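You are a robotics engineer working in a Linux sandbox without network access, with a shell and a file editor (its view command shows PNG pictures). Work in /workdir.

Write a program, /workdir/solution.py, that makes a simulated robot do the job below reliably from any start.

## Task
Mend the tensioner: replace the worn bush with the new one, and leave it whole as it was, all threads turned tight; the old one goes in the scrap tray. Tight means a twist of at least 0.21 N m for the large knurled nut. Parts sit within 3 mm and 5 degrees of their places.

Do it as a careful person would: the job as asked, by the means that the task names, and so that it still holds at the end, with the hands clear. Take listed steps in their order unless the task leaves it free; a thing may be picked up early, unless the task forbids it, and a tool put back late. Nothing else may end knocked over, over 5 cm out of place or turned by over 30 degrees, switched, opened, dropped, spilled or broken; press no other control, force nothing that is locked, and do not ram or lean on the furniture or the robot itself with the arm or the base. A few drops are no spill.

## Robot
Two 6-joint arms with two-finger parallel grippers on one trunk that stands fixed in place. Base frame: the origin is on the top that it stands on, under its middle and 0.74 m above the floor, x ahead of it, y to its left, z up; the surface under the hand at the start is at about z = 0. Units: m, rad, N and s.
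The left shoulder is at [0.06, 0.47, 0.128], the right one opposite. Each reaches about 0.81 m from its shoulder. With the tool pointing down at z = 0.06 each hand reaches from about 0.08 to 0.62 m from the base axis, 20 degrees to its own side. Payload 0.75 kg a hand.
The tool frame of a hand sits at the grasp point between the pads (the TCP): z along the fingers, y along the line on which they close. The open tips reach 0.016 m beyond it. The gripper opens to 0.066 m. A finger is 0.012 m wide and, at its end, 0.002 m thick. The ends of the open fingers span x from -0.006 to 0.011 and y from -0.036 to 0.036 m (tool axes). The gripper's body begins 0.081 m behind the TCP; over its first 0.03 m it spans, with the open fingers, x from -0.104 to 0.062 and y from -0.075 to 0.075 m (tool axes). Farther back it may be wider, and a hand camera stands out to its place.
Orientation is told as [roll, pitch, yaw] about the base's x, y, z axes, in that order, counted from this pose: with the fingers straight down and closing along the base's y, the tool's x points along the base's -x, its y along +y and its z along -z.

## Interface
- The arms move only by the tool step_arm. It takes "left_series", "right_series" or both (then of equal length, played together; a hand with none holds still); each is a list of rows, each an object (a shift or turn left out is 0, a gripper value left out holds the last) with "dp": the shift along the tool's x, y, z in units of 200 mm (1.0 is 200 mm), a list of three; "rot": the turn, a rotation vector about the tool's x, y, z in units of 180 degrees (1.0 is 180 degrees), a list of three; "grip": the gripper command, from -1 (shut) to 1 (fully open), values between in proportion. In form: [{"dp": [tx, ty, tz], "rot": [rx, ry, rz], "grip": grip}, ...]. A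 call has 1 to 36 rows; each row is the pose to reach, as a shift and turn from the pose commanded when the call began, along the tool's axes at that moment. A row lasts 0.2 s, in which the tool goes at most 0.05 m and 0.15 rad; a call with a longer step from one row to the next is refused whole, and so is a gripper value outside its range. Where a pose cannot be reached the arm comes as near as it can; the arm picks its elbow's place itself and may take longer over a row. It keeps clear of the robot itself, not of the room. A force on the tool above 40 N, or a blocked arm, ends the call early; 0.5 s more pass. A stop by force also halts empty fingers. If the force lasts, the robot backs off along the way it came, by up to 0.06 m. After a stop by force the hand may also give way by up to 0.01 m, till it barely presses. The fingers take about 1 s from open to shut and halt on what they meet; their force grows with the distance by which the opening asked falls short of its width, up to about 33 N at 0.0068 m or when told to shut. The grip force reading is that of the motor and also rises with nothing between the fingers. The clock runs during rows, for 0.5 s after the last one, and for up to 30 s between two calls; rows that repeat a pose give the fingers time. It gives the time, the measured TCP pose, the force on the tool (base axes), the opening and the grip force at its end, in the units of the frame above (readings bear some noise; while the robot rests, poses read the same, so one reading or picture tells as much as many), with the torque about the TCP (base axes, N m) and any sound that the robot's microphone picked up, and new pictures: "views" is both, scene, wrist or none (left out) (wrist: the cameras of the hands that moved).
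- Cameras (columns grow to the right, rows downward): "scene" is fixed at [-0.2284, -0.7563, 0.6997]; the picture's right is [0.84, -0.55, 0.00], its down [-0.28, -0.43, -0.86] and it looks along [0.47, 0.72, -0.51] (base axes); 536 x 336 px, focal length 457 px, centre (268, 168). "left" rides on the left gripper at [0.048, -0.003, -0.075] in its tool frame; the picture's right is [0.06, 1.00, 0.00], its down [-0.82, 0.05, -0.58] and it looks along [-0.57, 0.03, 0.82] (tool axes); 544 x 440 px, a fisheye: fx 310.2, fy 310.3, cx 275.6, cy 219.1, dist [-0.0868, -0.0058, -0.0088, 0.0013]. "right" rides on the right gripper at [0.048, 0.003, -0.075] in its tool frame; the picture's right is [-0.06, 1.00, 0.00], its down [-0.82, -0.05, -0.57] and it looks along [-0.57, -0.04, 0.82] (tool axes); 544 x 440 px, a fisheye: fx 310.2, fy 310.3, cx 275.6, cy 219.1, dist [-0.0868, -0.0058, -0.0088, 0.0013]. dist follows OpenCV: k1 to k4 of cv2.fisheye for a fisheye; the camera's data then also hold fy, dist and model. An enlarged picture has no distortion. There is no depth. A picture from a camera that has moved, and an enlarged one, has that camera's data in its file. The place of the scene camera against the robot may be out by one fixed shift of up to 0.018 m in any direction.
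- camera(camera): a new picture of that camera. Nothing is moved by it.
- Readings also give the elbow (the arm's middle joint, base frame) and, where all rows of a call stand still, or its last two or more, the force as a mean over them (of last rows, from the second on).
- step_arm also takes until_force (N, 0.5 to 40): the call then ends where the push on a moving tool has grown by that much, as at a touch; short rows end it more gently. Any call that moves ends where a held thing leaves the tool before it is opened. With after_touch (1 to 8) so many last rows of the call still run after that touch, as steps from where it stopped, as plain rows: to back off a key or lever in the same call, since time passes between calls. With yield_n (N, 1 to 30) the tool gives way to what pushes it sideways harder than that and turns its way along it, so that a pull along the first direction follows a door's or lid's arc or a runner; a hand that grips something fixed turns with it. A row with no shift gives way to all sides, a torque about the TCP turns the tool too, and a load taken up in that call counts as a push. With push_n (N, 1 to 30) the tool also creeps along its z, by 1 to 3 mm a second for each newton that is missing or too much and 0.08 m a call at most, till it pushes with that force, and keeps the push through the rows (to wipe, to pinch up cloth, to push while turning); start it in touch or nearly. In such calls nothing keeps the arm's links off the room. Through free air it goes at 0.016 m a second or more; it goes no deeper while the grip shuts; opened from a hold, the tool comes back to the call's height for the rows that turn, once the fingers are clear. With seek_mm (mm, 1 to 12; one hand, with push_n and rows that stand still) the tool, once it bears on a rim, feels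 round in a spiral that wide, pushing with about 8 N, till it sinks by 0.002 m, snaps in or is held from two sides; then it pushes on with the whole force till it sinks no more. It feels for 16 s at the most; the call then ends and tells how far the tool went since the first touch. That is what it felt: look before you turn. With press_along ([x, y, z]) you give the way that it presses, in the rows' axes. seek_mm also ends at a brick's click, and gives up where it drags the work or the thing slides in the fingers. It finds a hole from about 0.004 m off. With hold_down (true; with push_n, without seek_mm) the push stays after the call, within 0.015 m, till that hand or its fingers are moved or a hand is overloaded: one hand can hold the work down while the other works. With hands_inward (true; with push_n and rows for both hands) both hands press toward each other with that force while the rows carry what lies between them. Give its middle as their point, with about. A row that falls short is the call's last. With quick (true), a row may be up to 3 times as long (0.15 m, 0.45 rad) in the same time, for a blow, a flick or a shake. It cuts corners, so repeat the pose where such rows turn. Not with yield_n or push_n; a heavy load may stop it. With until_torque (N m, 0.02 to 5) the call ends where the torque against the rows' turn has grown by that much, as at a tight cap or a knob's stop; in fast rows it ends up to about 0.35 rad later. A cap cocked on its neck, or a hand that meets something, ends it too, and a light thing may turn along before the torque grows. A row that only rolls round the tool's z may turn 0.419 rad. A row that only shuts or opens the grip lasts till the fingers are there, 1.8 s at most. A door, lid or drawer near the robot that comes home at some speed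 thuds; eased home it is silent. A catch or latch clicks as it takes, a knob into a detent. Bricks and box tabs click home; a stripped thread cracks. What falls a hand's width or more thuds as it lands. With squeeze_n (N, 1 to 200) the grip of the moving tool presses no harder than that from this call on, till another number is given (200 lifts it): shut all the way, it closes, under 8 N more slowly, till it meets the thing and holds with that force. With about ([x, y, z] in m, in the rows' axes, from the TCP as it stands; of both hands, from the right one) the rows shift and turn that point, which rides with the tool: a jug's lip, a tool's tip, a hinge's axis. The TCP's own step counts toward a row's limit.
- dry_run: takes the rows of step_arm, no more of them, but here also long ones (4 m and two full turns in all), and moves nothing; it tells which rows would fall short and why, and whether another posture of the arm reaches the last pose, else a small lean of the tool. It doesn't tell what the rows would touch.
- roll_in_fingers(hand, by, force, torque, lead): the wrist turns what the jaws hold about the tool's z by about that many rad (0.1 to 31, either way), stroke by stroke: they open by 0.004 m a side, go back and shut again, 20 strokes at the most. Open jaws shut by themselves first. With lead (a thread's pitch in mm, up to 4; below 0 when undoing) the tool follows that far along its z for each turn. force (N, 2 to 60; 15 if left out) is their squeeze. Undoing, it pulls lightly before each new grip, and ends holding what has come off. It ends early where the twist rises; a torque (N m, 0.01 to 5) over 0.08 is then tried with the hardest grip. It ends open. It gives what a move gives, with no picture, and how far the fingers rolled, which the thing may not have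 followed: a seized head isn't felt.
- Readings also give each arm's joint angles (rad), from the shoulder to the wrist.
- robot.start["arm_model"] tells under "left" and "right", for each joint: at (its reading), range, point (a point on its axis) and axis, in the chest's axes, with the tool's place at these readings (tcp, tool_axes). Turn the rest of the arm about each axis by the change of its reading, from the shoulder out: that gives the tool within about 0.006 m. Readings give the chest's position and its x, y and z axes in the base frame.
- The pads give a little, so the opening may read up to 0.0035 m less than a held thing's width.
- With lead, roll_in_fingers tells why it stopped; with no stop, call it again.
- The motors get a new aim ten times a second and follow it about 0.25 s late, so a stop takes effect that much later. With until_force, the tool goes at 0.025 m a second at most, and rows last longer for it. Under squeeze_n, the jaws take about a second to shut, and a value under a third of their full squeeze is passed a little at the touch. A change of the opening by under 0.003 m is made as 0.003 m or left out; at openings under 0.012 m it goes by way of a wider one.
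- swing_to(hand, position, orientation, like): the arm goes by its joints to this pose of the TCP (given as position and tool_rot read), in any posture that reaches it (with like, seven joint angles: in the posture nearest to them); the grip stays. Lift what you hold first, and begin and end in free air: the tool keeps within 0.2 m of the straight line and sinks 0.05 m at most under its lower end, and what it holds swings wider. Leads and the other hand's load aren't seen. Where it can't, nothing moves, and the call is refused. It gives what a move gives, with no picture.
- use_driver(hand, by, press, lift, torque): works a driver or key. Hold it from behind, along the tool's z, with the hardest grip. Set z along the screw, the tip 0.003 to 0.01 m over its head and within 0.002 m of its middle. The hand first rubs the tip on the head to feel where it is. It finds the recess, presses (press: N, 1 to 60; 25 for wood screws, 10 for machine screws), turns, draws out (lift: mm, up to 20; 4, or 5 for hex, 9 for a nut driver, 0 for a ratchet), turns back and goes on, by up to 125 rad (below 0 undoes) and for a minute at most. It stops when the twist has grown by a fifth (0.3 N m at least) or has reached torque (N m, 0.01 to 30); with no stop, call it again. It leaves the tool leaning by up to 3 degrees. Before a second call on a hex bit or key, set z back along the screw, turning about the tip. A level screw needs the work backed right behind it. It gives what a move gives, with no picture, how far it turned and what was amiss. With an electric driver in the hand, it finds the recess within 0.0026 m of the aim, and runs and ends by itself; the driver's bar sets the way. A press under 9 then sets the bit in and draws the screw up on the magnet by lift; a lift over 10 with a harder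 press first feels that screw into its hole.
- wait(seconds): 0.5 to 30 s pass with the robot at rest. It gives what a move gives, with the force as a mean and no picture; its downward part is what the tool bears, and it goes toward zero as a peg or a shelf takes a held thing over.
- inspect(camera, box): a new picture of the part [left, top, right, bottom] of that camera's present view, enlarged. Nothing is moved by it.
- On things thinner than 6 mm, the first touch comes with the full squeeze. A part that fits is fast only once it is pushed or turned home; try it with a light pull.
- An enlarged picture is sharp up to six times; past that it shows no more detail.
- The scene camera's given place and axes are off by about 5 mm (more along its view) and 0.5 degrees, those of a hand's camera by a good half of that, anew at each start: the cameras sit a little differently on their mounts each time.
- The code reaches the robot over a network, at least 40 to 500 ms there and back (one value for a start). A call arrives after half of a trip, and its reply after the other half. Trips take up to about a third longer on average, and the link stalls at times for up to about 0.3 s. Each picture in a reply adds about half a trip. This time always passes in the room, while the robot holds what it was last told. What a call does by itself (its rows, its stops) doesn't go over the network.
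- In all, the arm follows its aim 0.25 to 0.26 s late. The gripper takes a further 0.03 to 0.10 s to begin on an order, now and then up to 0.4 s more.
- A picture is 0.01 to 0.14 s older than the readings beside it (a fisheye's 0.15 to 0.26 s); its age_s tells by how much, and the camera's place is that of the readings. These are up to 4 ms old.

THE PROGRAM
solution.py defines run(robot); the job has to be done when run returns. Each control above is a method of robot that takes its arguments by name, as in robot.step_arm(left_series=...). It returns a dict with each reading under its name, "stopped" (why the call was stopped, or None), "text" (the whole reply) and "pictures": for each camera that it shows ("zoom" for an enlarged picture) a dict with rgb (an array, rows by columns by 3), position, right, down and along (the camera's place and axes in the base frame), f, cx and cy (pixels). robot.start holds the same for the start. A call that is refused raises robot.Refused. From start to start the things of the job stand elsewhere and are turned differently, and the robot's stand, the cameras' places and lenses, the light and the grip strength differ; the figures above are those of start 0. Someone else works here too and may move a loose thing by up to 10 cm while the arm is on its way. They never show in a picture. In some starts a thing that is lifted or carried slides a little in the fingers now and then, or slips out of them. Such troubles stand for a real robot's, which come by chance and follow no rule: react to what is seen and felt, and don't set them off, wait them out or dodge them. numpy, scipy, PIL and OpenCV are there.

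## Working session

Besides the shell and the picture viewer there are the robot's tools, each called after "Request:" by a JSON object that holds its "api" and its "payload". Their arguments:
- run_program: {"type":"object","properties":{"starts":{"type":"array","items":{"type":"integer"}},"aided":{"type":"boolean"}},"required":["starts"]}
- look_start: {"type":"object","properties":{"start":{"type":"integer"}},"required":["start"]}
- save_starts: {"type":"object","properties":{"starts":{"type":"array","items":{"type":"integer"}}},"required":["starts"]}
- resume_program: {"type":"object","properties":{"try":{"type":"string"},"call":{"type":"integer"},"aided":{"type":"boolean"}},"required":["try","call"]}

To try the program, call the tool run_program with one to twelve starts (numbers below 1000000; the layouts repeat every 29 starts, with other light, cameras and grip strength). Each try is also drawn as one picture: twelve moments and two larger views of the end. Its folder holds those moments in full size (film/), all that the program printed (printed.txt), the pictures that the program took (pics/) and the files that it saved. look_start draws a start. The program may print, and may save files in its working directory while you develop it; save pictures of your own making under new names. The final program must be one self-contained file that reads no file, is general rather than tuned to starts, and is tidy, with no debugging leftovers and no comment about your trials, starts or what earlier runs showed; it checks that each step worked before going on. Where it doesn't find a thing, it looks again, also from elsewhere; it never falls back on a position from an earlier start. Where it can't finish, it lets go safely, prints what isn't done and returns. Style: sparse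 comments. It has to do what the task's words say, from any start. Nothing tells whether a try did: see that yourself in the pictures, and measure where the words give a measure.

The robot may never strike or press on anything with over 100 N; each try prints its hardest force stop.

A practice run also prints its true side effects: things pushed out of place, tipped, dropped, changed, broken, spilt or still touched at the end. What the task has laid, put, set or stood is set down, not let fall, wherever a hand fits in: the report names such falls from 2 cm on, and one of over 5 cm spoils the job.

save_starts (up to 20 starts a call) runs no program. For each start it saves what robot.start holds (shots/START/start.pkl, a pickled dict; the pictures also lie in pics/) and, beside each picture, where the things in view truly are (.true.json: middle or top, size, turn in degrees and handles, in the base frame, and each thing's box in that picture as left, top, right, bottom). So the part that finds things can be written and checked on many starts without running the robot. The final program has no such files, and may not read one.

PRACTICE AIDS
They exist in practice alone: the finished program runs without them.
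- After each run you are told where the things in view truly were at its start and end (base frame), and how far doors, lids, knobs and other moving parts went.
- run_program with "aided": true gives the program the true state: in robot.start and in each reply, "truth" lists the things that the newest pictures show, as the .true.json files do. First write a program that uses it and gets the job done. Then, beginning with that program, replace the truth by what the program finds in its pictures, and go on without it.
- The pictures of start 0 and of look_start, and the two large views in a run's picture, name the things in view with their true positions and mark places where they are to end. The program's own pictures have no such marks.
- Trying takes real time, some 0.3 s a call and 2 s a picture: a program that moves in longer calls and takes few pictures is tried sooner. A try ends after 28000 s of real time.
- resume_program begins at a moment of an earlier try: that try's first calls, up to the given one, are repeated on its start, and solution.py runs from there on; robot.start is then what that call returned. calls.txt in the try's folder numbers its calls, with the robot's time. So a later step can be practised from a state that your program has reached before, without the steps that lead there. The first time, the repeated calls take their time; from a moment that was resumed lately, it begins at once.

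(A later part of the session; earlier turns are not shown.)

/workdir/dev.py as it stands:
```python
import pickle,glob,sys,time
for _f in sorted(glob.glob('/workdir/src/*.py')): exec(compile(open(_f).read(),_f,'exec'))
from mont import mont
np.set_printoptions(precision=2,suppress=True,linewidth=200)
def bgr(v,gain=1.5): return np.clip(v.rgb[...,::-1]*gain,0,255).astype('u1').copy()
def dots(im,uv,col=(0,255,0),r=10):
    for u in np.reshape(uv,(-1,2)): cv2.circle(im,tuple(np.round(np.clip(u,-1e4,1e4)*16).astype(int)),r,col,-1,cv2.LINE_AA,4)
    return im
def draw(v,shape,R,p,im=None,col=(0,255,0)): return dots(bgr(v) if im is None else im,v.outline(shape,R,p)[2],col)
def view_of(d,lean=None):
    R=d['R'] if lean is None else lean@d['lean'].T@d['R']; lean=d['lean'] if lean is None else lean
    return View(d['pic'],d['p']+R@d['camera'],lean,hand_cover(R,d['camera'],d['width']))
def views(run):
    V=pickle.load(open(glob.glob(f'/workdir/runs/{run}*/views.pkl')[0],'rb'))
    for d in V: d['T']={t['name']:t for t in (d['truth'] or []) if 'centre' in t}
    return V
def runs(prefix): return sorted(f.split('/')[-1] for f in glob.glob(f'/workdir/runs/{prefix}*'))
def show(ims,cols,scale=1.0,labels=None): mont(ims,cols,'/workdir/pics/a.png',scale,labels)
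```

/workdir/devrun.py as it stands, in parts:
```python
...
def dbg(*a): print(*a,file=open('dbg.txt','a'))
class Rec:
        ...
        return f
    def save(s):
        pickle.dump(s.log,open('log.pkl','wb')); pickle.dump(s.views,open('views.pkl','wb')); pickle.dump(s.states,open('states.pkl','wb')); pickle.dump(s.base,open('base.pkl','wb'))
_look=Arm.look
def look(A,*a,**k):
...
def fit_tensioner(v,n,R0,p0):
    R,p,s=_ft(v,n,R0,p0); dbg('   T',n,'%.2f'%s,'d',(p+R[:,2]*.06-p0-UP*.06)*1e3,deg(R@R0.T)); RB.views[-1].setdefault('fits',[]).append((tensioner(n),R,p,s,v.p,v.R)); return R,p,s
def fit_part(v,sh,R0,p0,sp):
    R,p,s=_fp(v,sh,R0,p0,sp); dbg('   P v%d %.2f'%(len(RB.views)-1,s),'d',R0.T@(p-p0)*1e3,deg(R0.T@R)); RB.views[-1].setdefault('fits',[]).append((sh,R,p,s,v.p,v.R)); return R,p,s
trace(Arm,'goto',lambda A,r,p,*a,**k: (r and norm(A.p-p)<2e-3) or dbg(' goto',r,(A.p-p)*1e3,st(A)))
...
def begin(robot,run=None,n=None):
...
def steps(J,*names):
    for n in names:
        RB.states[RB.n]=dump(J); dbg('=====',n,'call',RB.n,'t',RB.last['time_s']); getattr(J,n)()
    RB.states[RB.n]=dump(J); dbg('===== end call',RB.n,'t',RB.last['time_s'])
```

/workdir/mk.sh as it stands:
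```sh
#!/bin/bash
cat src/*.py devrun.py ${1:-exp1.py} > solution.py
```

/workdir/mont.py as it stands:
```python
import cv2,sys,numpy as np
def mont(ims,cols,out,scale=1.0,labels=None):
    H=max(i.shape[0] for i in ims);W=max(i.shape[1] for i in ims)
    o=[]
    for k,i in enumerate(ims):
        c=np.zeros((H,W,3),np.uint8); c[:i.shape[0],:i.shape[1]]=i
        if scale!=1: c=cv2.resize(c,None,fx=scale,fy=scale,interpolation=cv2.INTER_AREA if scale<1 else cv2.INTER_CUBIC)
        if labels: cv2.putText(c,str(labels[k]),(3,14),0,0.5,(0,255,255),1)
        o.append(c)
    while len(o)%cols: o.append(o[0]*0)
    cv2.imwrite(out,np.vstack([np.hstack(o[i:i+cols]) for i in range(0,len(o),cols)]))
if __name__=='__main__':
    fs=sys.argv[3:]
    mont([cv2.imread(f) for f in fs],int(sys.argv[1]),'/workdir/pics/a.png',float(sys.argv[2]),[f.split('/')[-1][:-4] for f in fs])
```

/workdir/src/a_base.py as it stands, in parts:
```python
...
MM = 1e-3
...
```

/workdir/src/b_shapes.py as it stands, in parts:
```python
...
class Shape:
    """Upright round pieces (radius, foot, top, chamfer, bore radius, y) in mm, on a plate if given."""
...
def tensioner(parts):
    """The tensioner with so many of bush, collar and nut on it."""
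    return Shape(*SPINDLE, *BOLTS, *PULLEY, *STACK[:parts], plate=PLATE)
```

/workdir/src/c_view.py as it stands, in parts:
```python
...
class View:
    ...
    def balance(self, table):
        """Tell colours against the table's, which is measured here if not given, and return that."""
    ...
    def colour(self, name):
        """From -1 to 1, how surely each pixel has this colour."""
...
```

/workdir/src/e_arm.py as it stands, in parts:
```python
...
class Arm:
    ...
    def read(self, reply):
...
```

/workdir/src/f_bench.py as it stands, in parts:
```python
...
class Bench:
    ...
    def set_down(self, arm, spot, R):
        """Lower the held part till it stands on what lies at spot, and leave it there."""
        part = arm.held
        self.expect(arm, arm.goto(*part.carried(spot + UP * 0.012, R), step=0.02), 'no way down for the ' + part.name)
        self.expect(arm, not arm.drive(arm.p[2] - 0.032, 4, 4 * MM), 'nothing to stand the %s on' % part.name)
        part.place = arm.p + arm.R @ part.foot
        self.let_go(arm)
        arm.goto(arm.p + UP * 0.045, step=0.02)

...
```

```bash
cd /workdir && cut -c1-170 runs/026_start43/dbg.txt; wc -l src/*; tail -8 runs/026_start43/calls.txt | cut -c1-250
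```

```text
===== look_round call 0 t 0.0
   T 3 0.57 d [ 1.15  0.65 -3.47] [-2.86 -3.07 -1.64]
   T 3 0.59 d [16.2   1.64  0.49] [0.1  0.72 1.11]
 survey [array([ 0.25,  0.08, -0.01]), array([ 0.27,  0.09, -0.01])] [array([2.9 , 3.03, 0.  ]), array([-0.09, -0.72,  0.  ])] [ 0.15  0.1  -0.01] (array([ 0.24, -0.18, -
===== take_off_nut call 8 t 16.9
   T 3 0.55 d [4.79 1.31 4.44] [ 1.57  1.94 -0.01]
   T 3 0.55 d [-0.37  0.6   0.19] [ 0.03  0.01 -0.16]
 close nut True l #16 t34 p[257.1  85.2  83.9] w30.8 F[0.4 0.5 5.8] T[0.   0.12 0.  ]
 roll-5.40 None l #17 t38 p[257.5  85.5  84.5] w30.8 F[0.5 0.8 9.1] T[ 0.    0.05 -0.03] lag9
 roll5.40 None l #20 t44 p[257.8  85.5  85.2] w47.8 F[-0.9  1.6 -0.1] T[0.2  0.05 0.  ] lag-4
 close nut True l #23 t48 p[257.2  84.9  86.5] w31.2 F[ 2.1 -3.8  0.3] T[ 0.33 -0.2  -0.02]
 roll-5.40 None l #24 t52 p[257.6  85.   87.9] w31.2 F[-0.5  1.6 -1.9] T[-0.26 -0.1   0.  ] lag9
 roll5.40 None l #27 t58 p[257.5  84.9  88.5] w48.0 F[ 0.7 -2.2 -0.9] T[ 0.07 -0.03 -0.01] lag2
 close nut True l #29 t60 p[257.2  84.9  87. ] w30.8 F[-1.   1.2  5.5] T[0.04 0.02 0.  ]
 roll-5.40 None l #30 t64 p[257.8  85.3  87.9] w30.8 F[ 1.7 -0.9  6.9] T[0.01 0.1  0.  ] lag5
 roll5.40 None l #33 t70 p[257.6  85.3  88.8] w47.8 F[ 0.7 -0.1 -0.4] T[0.16 0.08 0.02] lag-9
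 close nut True l #35 t73 p[257.7  84.4  89. ] w30.8 F[ 3.9 -7.4 -0.3] T[ 0.36 -0.19 -0.01]
 roll-5.40 None l #36 t76 p[257.7  84.6  90.2] w30.8 F[ 4.2 -7.4 -0.7] T[ 0.   -0.18  0.02] lag7
 roll5.40 None l #39 t83 p[257.6  84.7  90.7] w47.8 F[-2.5  3.5 -2.2] T[-0.21 -0.01  0.02] lag-2
 close nut True l #42 t86 p[257.5  84.7  90. ] w31.0 F[-1.   3.5 -0.3] T[-0.25 -0.06  0.04]
 roll-5.40 None l #43 t90 p[257.8  85.1  91.3] w31.2 F[ 2.8 -4.2  9.8] T[ 0.26  0.02 -0.06] lag14
 roll5.40 None l #46 t96 p[257.5  84.9  91.2] w48.0 F[ 0.2 -2.3 -0.6] T[-0.06 -0.17 -0.02] lag-3
 close nut True l #48 t99 p[257.3  84.8  92.1] w31.0 F[ 1.6 -3.7 -3.3] T[ 0.05 -0.08  0.  ]
 roll-5.40 None l #49 t102 p[257.6  85.   92.9] w31.0 F[-0.4  1.5 -3.7] T[-0.25 -0.27 -0.03] lag4
    s4 f0 [-0.09  0.21  0.13] foot77.4 [  0.8  -1.9 -11.5] 0.0
    s4 f2 [-0.05 -0.04  0.73] foot78.0 [  1.1  -1.9 -14.2] 0.01
    s4 f4 [-0.11  0.14  0.96] foot78.2 [  4.1  -5.1 -19.6] -0.02
    s4 f6 [-0.25  0.57  1.98] foot79.2 [  1.3  -2.2 -22.4] -0.03
 roll5.40 None l #56 t113 p[257.2  85.7  95.3] w48.0 F[ 1.5 -2.9 -0.1] T[0.21 0.08 0.01] lag-3
 close nut True l #60 t118 p[256.4  85.5  92.9] w30.8 F[ 2.8 -8.7  0.1] T[ 0.05  0.22 -0.02]
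 roll-5.40 None l #61 t122 p[257.9  85.9  94.2] w30.8 F[ 3.4 -6.4  0.2] T[-0.02  0.03 -0.01] lag8
    s4 f0 [-0.31 -0.08  3.59] foot82.6 [ 1.3 -2.  -5.8] -0.01
    s4 f0 [-0.41 -0.05  8.06] foot87.1 [ 3.6 -6.8 -3.5] -0.03
    s6 f0 [-1.26  0.68  4.43] foot91.5 [ 1.6 -3.7 -4.8] -0.01
    s2 f0 [-1.47  0.59  6.78] foot93.9 [ 0.4 -1.  -5.3] -0.06
   P v4 0.52 d [0.03 0.19 0.57] [-0.02  0.55  0.  ]
  held [ 1.42  0.19 16.85] [-0.04  0.33 -0.  ] [('ed nut', [0.258, 0.091, 0.112], -87.0, 1)]
   P v6 0.51 d [-0.3   0.18 -3.01] [-0.01 -0.02  0.  ]
  held [ 1.74  0.37 19.86] [-0.02  0.31 -0.  ] [('ed nut', [0.202, 0.206, 0.108], 119.0, 1)]
    s-4 f-0 [-0.09 -0.01 -4.16] foot7.7 [0.5 0.3 3.5] 0.01
    s-4 f-0 [-0.13  0.1  -7.79] foot4.1 [ 0.6 -0.6  2.5] 0.02
    s-4 f-0 [ 0.1  -0.42 -8.98] foot2.9 [-1.7  2.5 14.6] 0.01
    s-4 f-2 [ 0.12 -0.52 -9.45] foot2.4 [-1.3  2.3 21.3] 0.04
    s-4 f-4 [ 0.02 -0.31 -9.83] foot2.0 [-2.2  5.8 22.5] 0.07
 set [ 0.2  0.2 -0. ] l #80 t148 p[199.6 196.8  65.6] w47.6 F[ 1.  -1.3 -6.2] T[-0.19 -0.13 -0.03]
   P v7 0.61 d [-0.8  -1.17 -1.19] [ 0.33 -0.25 -0.  ]
===== take_off_collar call 81 t 147.6
 goto True [-1.08  1.55  1.06] l #82 t149 p[198.5 198.4 126.1] w47.6 F[ 1.  -1.4 -4.8] T[-0.17 -0.08  0.01]
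   T 2 0.53 d [ 1.35 -0.25  0.3 ] [-0.56 -1.17  0.04]
   T 2 0.56 d [ 0.28 -0.36  0.07] [ 0.45  0.4  -0.03]
 close collar True l #88 t157 p[258.7  82.7  75. ] w28.4 F[-1.   1.2  2.8] T[-0.21  0.03  0.02]
    s6 f0 [-0.08 -0.22  3.83] foot63.8 [ 0.2 -2.1 -6.1] -0.01
    s6 f0 [-0.33  0.13  7.95] foot68.0 [ 3.  -4.8 -6.6] -0.01
    s6 f0 [-0.32  0.29 11.33] foot71.3 [ 1.7 -4.  -6.8] -0.02
    s6 f0 [-0.24  0.17 15.87] foot75.9 [ 2.6 -4.1 -6.1] 0.0
    s6 f0 [-0.19 -0.14 19.54] foot79.6 [ 3.  -4.9 -6.9] 0.03
    s6 f0 [-0.29 -0.22 23.12] foot83.1 [ 3.7 -5.4 -7.5] -0.03
    s6 f0 [-1.43  2.32 27.21] foot87.2 [ 1.8 -1.6 -4.7] 0.0
    s6 f0 [-2.12  3.26 32.01] foot92.1 [ 1.9 -1.1 -5.1] 0.01
    s2 f0 [-2.04  3.27 32.75] foot92.8 [ 2.2 -5.2 -4.1] -0.01
    s1 f2 [-1.93  3.13 35.34] foot95.4 [ 0.  -1.3 -5.6] -0.05
 goto True [-0.55  0.64 -2.1 ] l #100 t171 p[256.3  86.6 120.8] w28.4 F[ 1.3 -1.9 -5.3] T[-0.16 -0.14 -0.07]
   P v10 0.69 d [-0.31  0.27 -0.11] [-0.    0.14 -0.  ]
  held [ 2.2   0.27 16.94] [0.2  0.23 0.  ] [('collar', [0.257, 0.095, 0.111], -90.0, 2)]
   P v12 0.64 d [-0.07 -0.06 -0.12] [ 0.02 -0.41  0.  ]
  held [ 2.27  0.21 17.06] [ 0.18 -0.18 -0.  ] [('collar', [0.128, 0.24, 0.111], -101.0, 1)]
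    s-4 f-0 [-0.03 -0.15 -4.05] foot7.4 [-0.4 -0.5  3.1] 0.05
    s-4 f-0 [ 0.16 -0.48 -8.09] foot3.4 [-0.7  0.1  3.2] 0.06
    s-4 f-0 [  0.09  -0.16 -10.9 ] foot0.6 [-0.9  1.3 11.7] 0.0
    s-4 f-0 [  0.28  -0.47 -11.46] foot-0.0 [-1.3  3.7 21. ] 0.02
    s-4 f-2 [  0.31  -0.57 -11.86] foot-0.4 [-1.8  5.2 22.9] 0.03
    s-4 f-4 [  0.36  -0.85 -11.92] foot-0.5 [-1.2  9.  30.5] -0.02
 set [ 0.13  0.24 -0.  ] l #114 t188 p[127.6 232.   61.7] w47.6 F[ 1.  -2.1 -5.7] T[-0.21 -0.06 -0.01]
   P v13 0.52 d [-1.76  0.68  0.52] [ 0.15 -0.01  0.  ]
===== take_out_bush call 115 t 187.6
   T 1 0.53 d [-3.06 -0.87  2.61] [ 0.64 -0.73  0.58]
 lane (np.float64(1.2171062627565163), np.float64(0.027150385136130883))
   T 1 0.51 d [-3.11  4.3   0.9 ] [-0.18  0.67  1.65]
   T 1 0.43 d [0.62 0.57 0.55] [-0.2   0.78 -1.08]
   T 1 0.42 d [-0.41  0.44  0.18] [-0.3  -0.3  -0.09]
   T 1 0.53 d [-0.87  0.07 -0.89] [0.31 0.1  0.52]
   T 1 0.52 d [0.15 0.39 0.46] [ 0.01  0.06 -0.15]
   T 1 0.52 d [-0.16  0.26  0.15] [ 0.04  0.09 -0.09]
 close worn bush True l #141 t227 p[257.7  87.   64.3] w30.8 F[-0.2 -2.   7.4] T[0.21 0.05 0.02]
    s2 f6 [-0.42 -0.43  0.56] foot26.6 [  0.9  -1.6 -14. ] -0.17
    s2 f8 [ 0.22 -0.44  2.24] foot28.2 [  2.   -5.4 -12.9] 0.23
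    s2 f8 [-0.66 -0.5   4.09] foot30.1 [ -1.4   1.3 -12.3] -0.23
    s2 f8 [ 0.17 -0.49  5.65] foot31.7 [  0.7  -1.9 -16.2] 0.2
    s2 f8 [-0.76 -0.77  7.04] foot33.0 [  1.   -2.9 -13. ] -0.25
    s2 f10 [ 0.35 -0.87  9.67] foot35.7 [  1.8  -3.6 -14. ] 0.2
    s2 f10 [-0.68 -0.93 11.97] foot38.0 [  2.6  -4.7 -12.9] -0.2
    s2 f10 [ 0.55 -0.83 14.34] foot40.3 [  0.9  -0.2 -16.6] 0.12
    s2 f10 [-0.41 -0.74 16.99] foot43.0 [  4.3  -7.7 -11.5] -0.15
    s2 f10 [ 0.2  -0.89 19.61] foot45.6 [  1.9  -4.7 -14.7] 0.14
    s2 f10 [-0.4  -1.45 29.58] foot55.6 [-0.8  0.3 -6. ] -0.02
    s0 f0 [-0.28 -1.93 30.05] foot56.1 [-1.2  0.1 -0.5] 0.02
    s6 f0 [ 0.24 -0.75  4.3 ] foot60.4 [ 0.5 -1.6 -5. ] -0.03
    s6 f0 [-0.53  0.85  7.73] foot63.8 [ 0.9 -3.2 -5. ] -0.02
    s6 f0 [-1.03  1.06 10.71] foot66.8 [ 1.  -2.4 -5.3] -0.02
    s6 f2 [-0.61  0.42 17.09] foot73.2 [-0.2 -2.9 -6.2] -0.03
    s6 f2 [-0.63  0.48 23.44] foot79.5 [ 1.1 -2.5 -5.9] 0.02
    s6 f2 [-0.6   0.22 29.08] foot85.2 [ 0.1 -2.1 -5.7] -0.04
    s6 f2 [-0.77  0.55 35.1 ] foot91.2 [ 0.4 -2.7 -5. ] -0.02
    s3 f2 [-0.4   0.03 38.87] foot94.9 [ 1.6 -4.7 -3.6] -0.05
 goto True [-0.25 -0.46 -2.23] l #163 t262 p[256.9  84.8 143.1] w30.8 F[ 1.  -2.5 -4.5] T[-0.15 -0.14 -0.03]
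   P v21 0.51 d [ 1.78  0.22 -0.12] [-0.04 -2.11 -0.  ]
  held [ 0.85  0.22 40.46] [ 0.01 -1.88  0.  ] [('n bush', [0.26, 0.09, 0.121], -87.0, 3)]
 goto True [ 0.27 -0.41 -2.85] r #168 t269 p[247.1  45.5  57.8] w66.0 F[ 3.3  8.6 -6.4] T[-0.2   0.12 -0.01]
===== scrap_bush call 172 t 277.1
STOP 173 stopped in row 19 (left hand): the held thing left the tool; the commanded pose is now the measured one
 goto False [-0.01 -1.59  6.11] l #174 t285 p[135.1 -53.8 149.4] w0.0 F[-1.8  8.2 -1.5] T[ 0.06 -0.06  0.03]
   67 src/a_base.py
   73 src/b_shapes.py
  203 src/c_view.py
   55 src/d_hand.py
  191 src/e_arm.py
  245 src/f_bench.py
  256 src/g_job.py
 1090 total
167 267.4 s step_arm
168 268.9 s step_arm
169 270.5 s step_arm
170 272.0 s step_arm
171 273.4 s step_arm
172 277.1 s step_arm
173 282.0 s step_arm
174 284.8 s step_arm
```

```bash
cd /workdir && python3 - <<'EOF'
s=open('devrun.py').read()
s=s.replace("append((tensioner(n),R,p,s,v.p,v.R))","append((tensioner(n).__dict__,R,p,s,v.p,v.R))").replace("append((sh,R,p,s,v.p,v.R))","append((sh.__dict__,R,p,s,v.p,v.R))")
s=s.replace("def save(s):\n","def save(s):\n        dbg('SAVE',s.n)\n")
open('devrun.py','w').write(s)
s=open('src/f_bench.py').read()
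s=s.replace("arm.p[2] - 0.032, 4, 4 * MM","arm.p[2] - 0.032, 2, 4 * MM")
open('src/f_bench.py','w').write(s)
EOF
cat >> dev.py <<'EOF'
def overlay(d,size=None,gain=1.6):
    v=view_of(d); im=bgr(v,gain)
    for sh,R,p,s,vp,vR in d.get('fits',[]):
        S=Shape(); S.__dict__.update(sh); v.p,v.R=vp,vR; draw(v,S,R,p,im)
    return cv2.resize(im,(size,size*im.shape[0]//im.shape[1]),interpolation=cv2.INTER_AREA) if size else im
EOF
cat > exp1.py <<'EOF'
import traceback
def run(robot):
  J=begin(robot)
  try: steps(J,'look_round','take_off_nut','take_off_collar','take_out_bush','scrap_bush','fit_bush','fit_collar','start_nut')
  except Exception as e: dbg(traceback.format_exc()); print(repr(e))
  finally: RB.save()
EOF
./mk.sh
```

```text
(no output)
```

Request:
{"api": "run_program", "payload": {"starts": [14,47,35,58], "aided": true}}

```text
start 14: the program ran to its end; ended at 127 s after 76 calls; force stops 0; side effects: jockey nut is still touched; picture: runs/027_start14/film.png
truly, at the start (base frame, m): jockey pulley middle [0.26, 0.09, 0.037], turned -90.0 degrees; new bush middle [0.161, 0.098, 0.017], turned 56.0 degrees; steel end collar middle [0.26, 0.09, 0.065], turned -90.0 degrees; large knurled nut middle [0.26, 0.09, 0.077], turned -90.0 degrees; worn bush middle [0.26, 0.09, 0.043], turned -90.0 degrees; scrap tray top [0.233, -0.179, 0.004], turned -55.0 degrees; scrap tray middle [0.233, -0.179, 0.015], turned -55.0 degrees; leaflet middle [0.518, 0.124, 0.133], turned -78.0 degrees; axle grease tin middle [0.65, 0.56, 0.035], turned -5.0 degrees
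truly, at the end (base frame, m): jockey pulley middle [0.26, 0.09, 0.037], turned -90.0 degrees; new bush middle [0.161, 0.098, 0.017], turned 56.0 degrees; steel end collar middle [0.26, 0.09, 0.065], turned -90.0 degrees; large knurled nut middle [0.124, 0.243, 0.112], turned 106.0 degrees; worn bush middle [0.26, 0.09, 0.043], turned -90.0 degrees; scrap tray top [0.233, -0.179, 0.004], turned -55.0 degrees; scrap tray middle [0.233, -0.179, 0.015], turned -55.0 degrees; leaflet middle [0.518, 0.124, 0.133], turned -78.0 degrees
Failed('no free place for the nut')

start 47: the program ran to its end; ended at 186 s after 125 calls; force stops 0; side effects: none; picture: runs/027_start47/film.png
truly, at the start (base frame, m): jockey pulley middle [0.26, 0.09, 0.037], turned -90.0 degrees; new bush middle [0.171, 0.081, 0.017], turned 155.0 degrees; steel end collar middle [0.26, 0.09, 0.065], turned -90.0 degrees; large knurled nut middle [0.26, 0.09, 0.077], turned -90.0 degrees; worn bush middle [0.26, 0.09, 0.043], turned -90.0 degrees; scrap tray top [0.325, -0.154, 0.004], turned -92.0 degrees; scrap tray middle [0.325, -0.154, 0.015], turned -92.0 degrees; leaflet middle [0.571, 0.076, 0.133], turned -79.0 degrees
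truly, at the end (base frame, m): jockey pulley middle [0.26, 0.09, 0.037], turned -90.0 degrees; new bush middle [0.171, 0.081, 0.017], turned 155.0 degrees; steel end collar middle [0.274, 0.237, 0.005], turned -75.0 degrees; large knurled nut middle [0.196, 0.203, 0.007], turned 117.0 degrees; worn bush middle [0.26, 0.09, 0.043], turned -90.0 degrees; scrap tray middle [0.325, -0.154, 0.015], turned -92.0 degrees; leaflet middle [0.571, 0.076, 0.133], turned -79.0 degrees
Failed('lost the way to the pulley')

start 35: the program ran to its end; ended at 519 s after 404 calls; force stops 0; side effects: none; picture: runs/027_start35/film.png
truly, at the start (base frame, m): jockey pulley middle [0.21, 0.04, 0.037], turned -90.0 degrees; new bush middle [0.152, -0.078, 0.017], turned -100.0 degrees; steel end collar middle [0.21, 0.04, 0.065], turned -90.0 degrees; large knurled nut middle [0.21, 0.04, 0.077], turned -90.0 degrees; worn bush middle [0.21, 0.04, 0.043], turned -90.0 degrees; scrap tray top [0.352, -0.051, 0.004], turned -100.0 degrees; scrap tray middle [0.352, -0.051, 0.015], turned -100.0 degrees; leaflet middle [0.549, 0.035, 0.133], turned -89.0 degrees
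truly, at the end (base frame, m): jockey pulley middle [0.21, 0.04, 0.037], turned -94.0 degrees; new bush middle [0.21, 0.04, 0.051], turned -88.0 degrees; steel end collar middle [0.21, 0.04, 0.073], turned -89.0 degrees; large knurled nut middle [0.169, 0.162, 0.007], turned 114.0 degrees; scrap tray middle [0.352, -0.051, 0.015], turned -100.0 degrees; bronze billet middle [0.61, -0.46, 0.031], turned -90.0 degrees
Failed('the left arm did not get where it was sent')

start 58: the program ran to its end; ended at 183 s after 122 calls; force stops 0; side effects: none; picture: runs/027_start58/film.png
truly, at the start (base frame, m): jockey pulley middle [0.16, 0.09, 0.037], turned -90.0 degrees; new bush middle [0.075, 0.152, 0.017], turned -11.0 degrees; steel end collar middle [0.16, 0.09, 0.065], turned -90.0 degrees; large knurled nut middle [0.16, 0.09, 0.077], turned -90.0 degrees; worn bush middle [0.16, 0.09, 0.043], turned -90.0 degrees; scrap tray top [0.139, -0.085, 0.004], turned -115.0 degrees; bronze billet middle [0.56, -0.41, 0.031], turned -90.0 degrees; leaflet middle [0.462, 0.148, 0.133], turned -77.0 degrees; axle grease tin middle [0.55, 0.56, 0.035], turned -5.0 degrees
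truly, at the end (base frame, m): jockey pulley middle [0.16, 0.09, 0.037], turned -90.0 degrees; new bush middle [0.075, 0.152, 0.017], turned -11.0 degrees; steel end collar middle [0.058, 0.246, 0.005], turned -107.0 degrees; large knurled nut middle [0.131, 0.224, 0.007], turned 104.0 degrees; worn bush middle [0.16, 0.09, 0.043], turned -90.0 degrees; scrap tray top [0.139, -0.085, 0.004], turned -115.0 degrees; scrap tray middle [0.139, -0.085, 0.015], turned -115.0 degrees; leaflet middle [0.462, 0.148, 0.133], turned -77.0 degrees; axle grease tin middle [0.55, 0.56, 0.035], turned -5.0 degrees
Failed('no room beside the pulley')
```

```bash
cd /workdir; for r in runs/027*; do echo $r; grep -E "=====|STOP|Error|Failed|Dropped" $r/dbg.txt | cut -c1-150; done
```

```text
runs/027_start14
===== look_round call 0 t 0.0
===== take_off_nut call 8 t 15.4
    RB.states[RB.n]=dump(J); dbg('=====',n,'call',RB.n,'t',RB.last['time_s']); getattr(J,n)()
    raise Failed('no free place for the ' + part.name)
<run_path>.Failed: no free place for the nut
runs/027_start35
===== look_round call 0 t 0.0
===== take_off_nut call 8 t 15.7
===== take_off_collar call 83 t 140.4
===== take_out_bush call 114 t 173.1
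===== scrap_bush call 246 t 340.0
===== fit_bush call 300 t 411.7
===== fit_collar call 347 t 459.2
===== start_nut call 396 t 508.0
    RB.states[RB.n]=dump(J); dbg('=====',n,'call',RB.n,'t',RB.last['time_s']); getattr(J,n)()
    raise Failed(complaint)
<run_path>.Failed: the left arm did not get where it was sent
runs/027_start47
===== look_round call 0 t 0.0
===== take_off_nut call 8 t 15.7
===== take_off_collar call 84 t 139.8
===== take_out_bush call 116 t 171.6
    RB.states[RB.n]=dump(J); dbg('=====',n,'call',RB.n,'t',RB.last['time_s']); getattr(J,n)()
    raise Failed(complaint)
<run_path>.Failed: lost the way to the pulley
runs/027_start58
===== look_round call 0 t 0.0
===== take_off_nut call 8 t 14.8
===== take_off_collar call 84 t 139.9
===== take_out_bush call 117 t 174.1
    RB.states[RB.n]=dump(J); dbg('=====',n,'call',RB.n,'t',RB.last['time_s']); getattr(J,n)()
    raise Failed(complaint)
<run_path>.Failed: no room beside the pulley
```

```bash
cd /workdir && sed -n '/== take_out/,$p' runs/027_start47/dbg.txt | head -12| cut -c1-150; sed -n '/== take_out/,$p' runs/027_start58/dbg.txt | head -6| cut -c1-150; sed -n '/== take_out/,/close worn/p;/== scrap/,$p' runs/027_start35/dbg.txt | grep -v '^  File\|^    [a-zA-Z~^]\{3\}' | cut -c1-130
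python3 - <<'EOF'
from dev import *
ims=[overlay(d,440) for d in views('027_start14')[-4:]]+[overlay(d,440) for d in views('027_start47')[-2:]]+[overlay(d,440) for d in views('027_start58')[-1:]]
d=views('027_start14')[-4]; v=view_of(d); v.balance(view_of(views('027_start14')[0]).balance(None)); ims.append(cv2.resize(np.dstack([(v.colour('table')*100+128).astype('u1')]*3),(440,356)))
show(ims,4)
EOF
```

```text
===== take_out_bush call 116 t 171.6
   T 1 0.51 d [-5.32  2.79  4.3 ] [ 1.21 -2.14 -0.31]
 lane (np.float64(1.6213950716608236), np.float64(0.025443995169334006))
 goto True [-1.68  0.33 -1.07] r #124 t185 p[266.7  -1.7 122.7] w65.9 F[ 0.8  0.7 -5.2] T[0.05 0.01 0.04]
   T 1 0.18 d [-11.17   4.08  12.47] [ 0.06 -0.29 -2.84]
Traceback (most recent call last):
  File "solution.py", line 1160, in run
    try: steps(J,'look_round','take_off_nut','take_off_collar','take_out_bush','scrap_bush','fit_bush','fit_collar','start_nut')
         ~~~~~^^^^^^^^^^^^^^^^^^^^^^^^^^^^^^^^^^^^^^^^^^^^^^^^^^^^^^^^^^^^^^^^^^^^^^^^^^^^^^^^^^^^^^^^^^^^^^^^^^^^^^^^^^^^^^^^^^
  File "solution.py", line 1155, in steps
    RB.states[RB.n]=dump(J); dbg('=====',n,'call',RB.n,'t',RB.last['time_s']); getattr(J,n)()
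                                                                               ~~~~~~~~~~~~^^
===== take_out_bush call 117 t 174.1
 goto True [0.24 2.05 0.14] l #118 t176 p[ 50.8 231.6 130.1] w47.8 F[-0.3 -0.8 -5. ] T[-0.27 -0.06 -0.03]
   T 1 0.50 d [6.9  7.53 3.7 ] [ 1.9  -0.61  2.34]
 lane (np.float64(1.3915305465956405), np.float64(-0.008))
Traceback (most recent call last):
  File "solution.py", line 1160, in run
===== take_out_bush call 114 t 173.1
   T 1 0.50 d [ 0.75 -3.48  0.36] [-0.16 -1.04 -0.34]
 lane (np.float64(1.3702277903589368), np.float64(0.004504395555209741))
   P v15 0.54 d [ 0.95 -1.07 -1.17] [ 0.38  0.   -0.  ]
 goto False [ 2.63  0.75 -5.52] l #124 t191 p[150.9 -77.7  85.2] w53.9 F[  3.1 -17.5  -0.1] T[ 0.2  -0.04 -0.02]
 goto True [-0.05  0.22 -3.07] l #126 t193 p[150.8 -77.3 121.9] w53.9 F[ 0.2 -0.6 -5.3] T[-0.2   0.03  0.01]
   P v16 0.57 d [ 0.62 -1.22 -1.34] [ 0.53 -0.14  0.  ]
 goto True [ 0.68 -2.41  1.74] l #129 t196 p[149.2 -80.7  92.3] w53.9 F[ 0.5 -1.8  3.8] T[0.22 0.05 0.  ]
   P v17 0.53 d [-1.15  0.18  0.3 ] [ 0.72  0.23 -0.  ]
   P v18 0.60 d [1.31 0.63 1.27] [0.24 0.31 0.  ]
 close new bush True l #136 t202 p[151.  -78.4  40.9] w31.1 F[-0.4  0.7  1.8] T[ 0.1   0.02 -0.01]
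 goto True [-0.37  0.32 -4.1 ] l #137 t203 p[150.7 -78.1  56.8] w31.1 F[ 0.8 -9.6 -3.6] T[ 0.18  0.12 -0.04]
   P v19 0.53 d [ 0.1  -0.04  0.03] [-0.31  0.25  0.  ]
  held [ 4.32 -0.04 40.65] [ 0.36  4.45 -0.01] [('w bush', [0.153, -0.077, 0.032], -100.0, 1)]
 goto True [ 1.1   0.62 -3.9 ] l #139 t205 p[151.8 -77.4 141.1] w31.1 F[-1.6 12.9 -4.4] T[-0.17  0.07 -0.04]
   P v21 0.63 d [ 0.1  -0.01 -0.07] [-0.18  0.09  0.  ]
  held [ 4.23 -0.05 40.72] [ 0.54  4.54 -0.02] [('w bush', [0.121, 0.095, 0.124], -101.0, 1)]
    s-4 f-0 [ 0.    0.03 -3.92] foot9.3 [ 0.8 -0.2  3. ] -0.03
    s-4 f-0 [ 0.01  0.17 -7.18] foot6.0 [ 0.7 -0.5  2.2] -0.03
    s-4 f-0 [  0.1    0.15 -10.23] foot3.0 [-0.3 -2.1  2.8] -0.03
    s-4 f-0 [ -0.54   0.12 -13.01] foot0.2 [0.6 0.4 6.7] -0.06
    s-4 f-0 [ -0.35  -0.56 -13.15] foot0.0 [-0.7  1.7 11.4] -0.04
    s-4 f-2 [ -0.34  -0.65 -13.25] foot-0.1 [-1.   3.9 12.5] -0.04
 set [ 0.12  0.1  -0.  ] l #152 t220 p[113.2  93.2  87.6] w48.2 F[ 0.7 -0.7 -6. ] T[-0.19  0.04  0.03]
   P v22 0.54 d [ 0.19 -0.84 -0.66] [1.11 0.33 0.  ]
   P v23 0.54 d [ 0.03 -0.01 -2.62] [ 0.7  0.5 -0. ]
   P v24 0.54 d [0.   0.12 0.36] [ 0.22 -0.19  0.  ]
   P v25 0.58 d [0.89 0.86 1.89] [ 0.37 -0.01 -0.  ]
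 close new bush True l #165 t231 p[111.1  93.4  41.4] w30.9 F[ 0.6 -3.8  0.1] T[-0.15 -0.11 -0.01]
   P v26 0.62 d [-0.03  0.24  0.32] [ 0.15  0.48 -0.  ]
  held [ 1.75  0.24 41.67] [-0.05  0.71  0.  ] [('w bush', [0.115, 0.095, 0.036], -102.0, 0)]
   P v28 0.62 d [0.19 0.09 0.2 ] [ 0.12 -0.12  0.  ]
  held [ 1.56  0.33 41.48] [-0.16  0.59  0.  ] [('w bush', [0.213, 0.238, 0.122], -76.0, 1)]
    s-4 f-0 [ 0.13 -0.42 -3.17] foot8.6 [ 0.6 -0.7  2.8] -0.05
    s-4 f-0 [ 0.21 -0.32 -6.18] foot5.6 [ 0.6 -0.7  3.8] -0.06
    s-4 f-0 [ 0.3  -0.56 -9.31] foot2.5 [ 0.4 -1.   2.4] -0.05
    s-4 f-0 [ -0.09   0.09 -10.79] foot1.0 [-1.4  2.4 13. ] -0.05
    s-4 f-2 [ -0.05  -0.04 -10.94] foot0.9 [-0.8  2.9 16.7] -0.04
 goto True [-1.17  1.15  1.88] l #180 t248 p[207.2 235.3  89.3] w48.0 F[ 1.8 -0.6 -5.8] T[-0.23 -0.05  0.02]
 set [ 0.21  0.24 -0.  ] l #180 t248 p[207.2 235.3  89.3] w48.0 F[ 1.8 -0.6 -5.8] T[-0.23 -0.05  0.02]
   P v29 0.55 d [ 1.07 -1.42 -2.89] [ 0.26  0.62 -0.  ]
   T 1 0.49 d [ 0.36 -0.91 -0.5 ] [0.1  0.5  0.69]
 lane (np.float64(1.2663729352591566), np.float64(0.027711594712284682))
   T 1 0.46 d [17.44  4.63 -4.72] [ 0.19 -0.08  3.4 ]
   T 1 0.42 d [3.72 2.06 1.61] [ 0.71 -0.59 -6.49]
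   T 1 0.36 d [-0.95  0.44  0.61] [-1.69  1.4   0.98]
   T 1 0.55 d [-1.31 -0.56 -0.22] [-0.33  0.17 -0.25]
 goto True [ 1.69 -0.63 -3.62] l #205 t280 p[206.9  39.3 106. ] w48.0 F[ 1.  -1.8  5.2] T[ 0.21  0.   -0.03]
   T 1 0.52 d [0.86 0.22 0.13] [ 0.44 -0.07  0.25]
   T 1 0.52 d [0.02 0.2  0.09] [-0.19 -0.28 -0.1 ]
 close worn bush True l #211 t286 p[207.1  42.   66.9] w30.9 F[-1.6  6.   1.4] T[-0.26 -0.15 -0.04]
===== scrap_bush call 246 t 340.0
   P v39 0.35 d [ 1.44 -0.03 -2.6 ] [-0.04 -2.23 -0.  ]
  held [ 0.83 -0.02 43.71] [-0.11 -2.25  0.  ] [('n bush', [0.134, -0.033, 0.116], 116.0, 7)]
    s-4 f-0 [ 0.13 -0.59 -4.23] foot8.2 [ 0.4 -1.2  2.1] -0.01
    s-4 f-0 [ 0.33  0.48 -8.13] foot4.3 [-0.9 -1.3  2.2] -0.01
    s-4 f-0 [  0.37   0.56 -10.07] foot2.3 [ 0.7 -1.5  7. ] 0.0
    s-4 f-2 [  0.57  -0.08 -10.26] foot2.2 [-0.5  4.5  9.2] -0.06
 goto True [-0.33  0.3  -4.11] l #257 t356 p[131.3 -31.7  86.7] w48.0 F[ 0.3 -2.8 -4.9] T[-0.2   0.04  0.05]
 set [ 0.13 -0.03 -0.  ] l #257 t356 p[131.3 -31.7  86.7] w48.0 F[ 0.3 -2.8 -4.9] T[-0.2   0.04  0.05]
   P v40 0.55 d [ 0.32 -1.96 -3.29] [0.21 0.03 0.  ]
 goto True [ 0.34 -1.01 -1.99] l #260 t358 p[131.7 -32.7 128. ] w48.0 F[-0.3 -1.2 -5.3] T[-0.19  0.04 -0.01]
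   P v41 0.55 d [-0.51 -0.78  6.5 ] [0.46 0.04 0.  ]
   P v43 0.05 d [-0.1   3.34 -0.15] [ 0.15  0.03 -0.  ]
 goto True [ 0.5  -0.38 -2.43] r #267 t369 p[140.4 -40.  127.6] w54.0 F[-0.7  0.9 -5.9] T[ 0.26 -0.02  0.01]
   T 0 0.56 d [ 1.02 -1.62  0.39] [-0.05 -0.47 -1.88]
 survey [array([0.2 , 0.04, 0.  ]), array([ 0.24,  0.03, -0.01])] [array([ 1.7 , -2.03,  0.02]), array([ 0.76, -3.81, -0.02])] [ 0
   P v45 0.56 d [-0.99  0.65  6.52] [ 0.84  0.05 -0.  ]
   P v46 0.51 d [ 0.72  0.47 -0.13] [-0.53  0.35 -0.  ]
   P v47 0.52 d [0.44 0.36 1.06] [-0.01 -0.39 -0.  ]
 close worn bush True r #282 t390 p[170.4 -74.1  46.2] w30.9 F[1.2 3.7 0.2] T[ 0.18 -0.11  0.02]
 goto True [ 0.46 -0.26 -2.79] r #283 t392 p[170.9 -74.4  63.4] w30.9 F[ 0.8  1.5 -7.2] T[ 0.27 -0.01 -0.03]
   P v48 0.58 d [ 0.57 -0.57  0.54] [ 0.01 -0.15 -0.  ]
  held [ 2.86 -0.57 43.22] [ 0.31 -0.01 -0.  ] [('n bush', [0.169, -0.07, 0.034], 110.0, 0)]
   P v51 0.55 d [-0.03  0.06 -0.05] [-0.06  0.15  0.  ]
  held [ 2.89 -0.51 43.27] [ 0.37  0.14 -0.  ] [('n bush', [0.354, -0.051, 0.113], 89.0, 2)]
    s-4 f-0 [ 0.31  0.64 -2.45] foot13.7 [1.2 1.9 2. ] 0.0
    s-4 f-0 [ 0.61  1.33 -5.09] foot11.1 [2.7 3.4 7.6] 0.06
    s-4 f-0 [ 1.03  2.07 -5.15] foot11.0 [ 3.4  2.9 10.3] 0.03
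    s-4 f-2 [ 1.19  2.26 -4.9 ] foot11.3 [ 3.2  4.7 13.4] 0.08
 set [ 0.35 -0.06 -0.  ] r #298 t407 p[355.6 -50.5  95.5] w47.9 F[ 4.9  7.2 -1.9] T[-0.04  0.08  0.01]
===== fit_bush call 300 t 411.7
   P v52 0.54 d [-0.44 -2.12 -4.37] [-0.54  0.18 -0.  ]
   P v53 0.56 d [ 0.31 -0.01  0.13] [0.16 0.46 0.  ]
   P v54 0.63 d [0.86 1.62 3.91] [-0.31 -0.37 -0.  ]
 goto True [ 0.05 -1.44  2.06] l #309 t420 p[208.  232.1  43.8] w54.0 F[ 4.4 -6.3 -2.7] T[ 0.13  0.04 -0.07]
 close new bush True l #310 t422 p[207.  231.6  43.8] w31.1 F[ 3.3 -2.9 -1. ] T[-0.08  0.01  0.01]
   P v55 0.58 d [-0.01  0.29  0.64] [ 0.1 -0.6  0. ]
  held [ 3.55  0.29 43.34] [-0.09 -0.11 -0.  ] [('w bush', [0.21, 0.237, 0.037], -76.0, 2)]
   P v56 0.59 d [0.   0.07 0.2 ] [ 0.17 -0.24  0.  ]
  held [ 3.54  0.36 43.15] [-0.26 -0.34 -0.  ] [('w bush', [0.208, 0.038, 0.123], -89.0, 3)]
   T 0 0.55 d [-2.9   1.06  1.58] [ 0.1  -1.15  0.51]
   T 0 0.53 d [0.75 0.1  0.39] [-0.03  0.39 -0.06]
   P v59 0.61 d [-0.11  0.   -0.05] [ 0.17  0.23 -0.  ]
  held [ 3.66  0.36 43.2 ] [-0.44 -0.11 -0.  ] [('w bush', [0.208, 0.04, 0.085], -89.0, 3)]
   T 0 0.56 d [ 1.13  0.46 -1.09] [ 0.06 -0.76  1.05]
    s-3 f-0 [-0.12  0.11 -3.74] foot59.3 [ 0.6 -3.7  1.7] -0.03
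    s-3 f-0 [ 0.13 -0.43 -5.32] foot57.7 [-0.7  1.9  0.5] -0.03
    s-3 f-0 [ 0.34 -0.73 -5.53] foot57.5 [-0.1  1.   3. ] -0.03
    s-3 f-2 [ 1.97 -1.04 -7.12] foot55.9 [ 0.7 -1.1  2.7] 0.03
    s-3 f-2 [  1.95  -1.36 -10.05] foot53.0 [ 0.8 -1.2  2.4] 0.01
    s-3 f-0 [ 0.35  0.42 -3.64] foot49.3 [ 1.2 -2.9  2.6] -0.04
    s-3 f-0 [ 0.53  0.23 -4.94] foot48.0 [-0.8  1.9  4.4] 0.01
    s-3 f-4 [ 0.7  -0.02 -5.61] foot47.3 [ 0.2 -0.3 11. ] -0.03
    s-3 f-8 [ 0.88  0.32 -6.31] foot46.6 [-0.3  1.6 17.6] 0.03
    s-3 f-11 [ 0.81 -0.01 -6.48] foot46.4 [-2.5  7.5 18.5] 0.02
    s-3 f-15 [ 1.11 -0.16 -7.62] foot45.3 [-0.1  2.1 22.1] 0.0
    s-3 f-19 [  1.11  -0.13 -10.77] foot42.2 [-1.3  4.4 20.4] -0.07
    s-3 f-19 [  1.61  -0.29 -13.25] foot39.7 [ 0.7 -0.3 23. ] -0.06
    s-3 f-19 [  1.76  -0.52 -15.45] foot37.5 [ 0.2  0.4 21.9] -0.09
    s-3 f-19 [  1.89  -0.78 -17.97] foot34.9 [ 0.3  0.2 23.6] -0.08
    s-3 f-19 [  2.51   0.52 -28.53] foot24.4 [-0.1 -0.3 14.5] -0.05
    s-2 f-16 [  3.19   0.61 -30.85] foot22.1 [ 3.  -4.8 18. ] -0.08
 goto True [ 1.19 -1.61  0.87] l #347 t459 p[203.2  38.5 126.9] w48.0 F[ 0.8 -0.9 -4.5] T[-0.2  -0.08 -0.02]
===== fit_collar call 347 t 459.2
   P v61 0.62 d [-3.54 -1.08 -1.89] [-1.41  0.12  0.  ]
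 goto True [ 0.61 -0.58 -2.38] l #351 t464 p[ 77.5 185.4  64.7] w54.0 F[ 0.1 -0.4  2.7] T[ 0.21 -0.04 -0.05]
   P v62 0.57 d [ 0.87  0.04 -0.36] [0.53 0.18 0.  ]
   P v63 0.46 d [ 2.62 -0.32  0.42] [0.17 0.13 0.  ]
 close collar True l #358 t470 p[ 86.3 187.   16.8] w28.8 F[-1.2  4.8  0.2] T[0.15 0.09 0.07]
   P v64 0.59 d [0.44 0.24 0.03] [-0.07  0.58  0.  ]
  held [ 1.32  0.24 17.55] [ 0.06  0.43 -0.  ] [('collar', [0.092, 0.186, 0.026], -104.0, 0)]
   P v65 0.66 d [-0.04  0.02  0.18] [-0.07  0.29  0.  ]
  held [ 1.37  0.26 17.37] [ 0.13  0.72 -0.  ] [('collar', [0.206, 0.04, 0.114], -90.0, 1)]
   T 1 0.51 d [ 1.17 -0.34 -0.55] [ 0.41  4.4  -0.67]
   P v67 0.68 d [-0.24 -0.03  0.07] [-0.06  0.35  0.  ]
  held [ 1.6   0.23 17.3 ] [ 0.19  1.06 -0.  ] [('collar', [0.21, 0.039, 0.098], -90.0, 4)]
   T 1 0.53 d [ 0.87 -1.37  0.21] [0.78 0.29 0.18]
    s-3 f-0 [ 0.11 -0.2  -3.23] foot87.3 [ 0.2 -1.7  3.9] -0.01
    s-3 f-0 [-0.1   0.41 -5.66] foot84.9 [ 2.6 -4.   8.4] -0.06
    s-3 f-0 [ 0.16 -0.43 -5.8 ] foot84.8 [ 0.5 -0.8 10.6] -0.04
    s-3 f-2 [ 0.18 -0.45 -6.08] foot84.5 [ 0.2  0.5 10.9] -0.04
    s-3 f-4 [ 0.28 -0.65 -6.23] foot84.3 [ 1.3  0.2 13.6] -0.03
    s4 f0 [-0.15  0.5   2.85] foot87.2 [ 0.8  0.4 -4.7] 0.04
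    s4 f0 [-0.18  0.53  3.81] foot88.2 [ 1.9 -3.  -5.3] 0.07
    s3 f2 [-0.76  1.93  6.3 ] foot90.7 [ 0.5 -1.3 -5.8] 0.03
   P v69 0.65 d [ 0.02  0.05 -0.  ] [-0.06  1.99  0.  ]
  held [ 1.59  0.28 17.3 ] [ 0.25  3.06 -0.  ] [('collar', [0.212, 0.039, 0.096], -89.0, 6)]
   T 1 0.54 d [-0.33  0.13 -0.51] [-0.28 -0.09 -0.14]
    s-3 f-0 [ 0.14  0.26 -1.83] foot88.0 [-0.3  3.2  1.1] 0.03
    s-3 f-0 [ 0.15  0.33 -4.14] foot85.7 [-0.4  0.4  2.5] 0.02
    s-3 f-0 [-0.79  0.83 -7.07] foot82.8 [ 0.4 -2.6  2.7] -0.05
    s-3 f-0 [-0.57  0.56 -9.26] foot80.6 [-0.9 -2.1  3.5] -0.01
    s-4 f-0 [ 0.13 -0.04 -2.61] foot77.9 [ 0.3 -1.2  2.7] -0.01
    s-4 f-0 [ 0.02 -0.08 -5.35] foot75.2 [ 0.4 -0.9  3.6] -0.02
    s-4 f-0 [ 0.04  0.05 -8.08] foot72.5 [ 0.9 -0.8  2.5] 0.02
    s-4 f-0 [ -0.08   0.09 -10.6 ] foot70.0 [ 0.8 -1.9  6. ] 0.0
    s-4 f-0 [  0.02  -0.11 -10.66] foot69.9 [-0.7  3.5  8.1] -0.01
    s-4 f-2 [  0.15  -0.53 -11.58] foot69.0 [ 0.2 -0.9 12.4] -0.04
    s-4 f-4 [  0.26  -0.55 -12.19] foot68.4 [-1.2  1.3 14.4] -0.02
    s-4 f-6 [  0.26  -0.7  -13.04] foot67.5 [-0.1  0.  14.8] -0.04
===== start_nut call 396 t 508.0
   T 2 0.49 d [ 9.38 -3.46  5.06] [ 1.01 -3.38 -1.19]
 survey [array([0.2 , 0.03, 0.01]), array([ 0.24,  0.03, -0.01])] [array([-0.35, -1.73,  0.11]), array([ 0.76, -3.81, -0.02])] Non
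 goto False [215.12 -56.68  76.75] l #404 t519 p[-23.6  44.5 217.7] w53.9 F[ -3.1 -13.7   3.8] T[ 0.26 -0.08  0.1 ]
Traceback (most recent call last):
<run_path>.Failed: the left arm did not get where it was sent

SAVE 404
```

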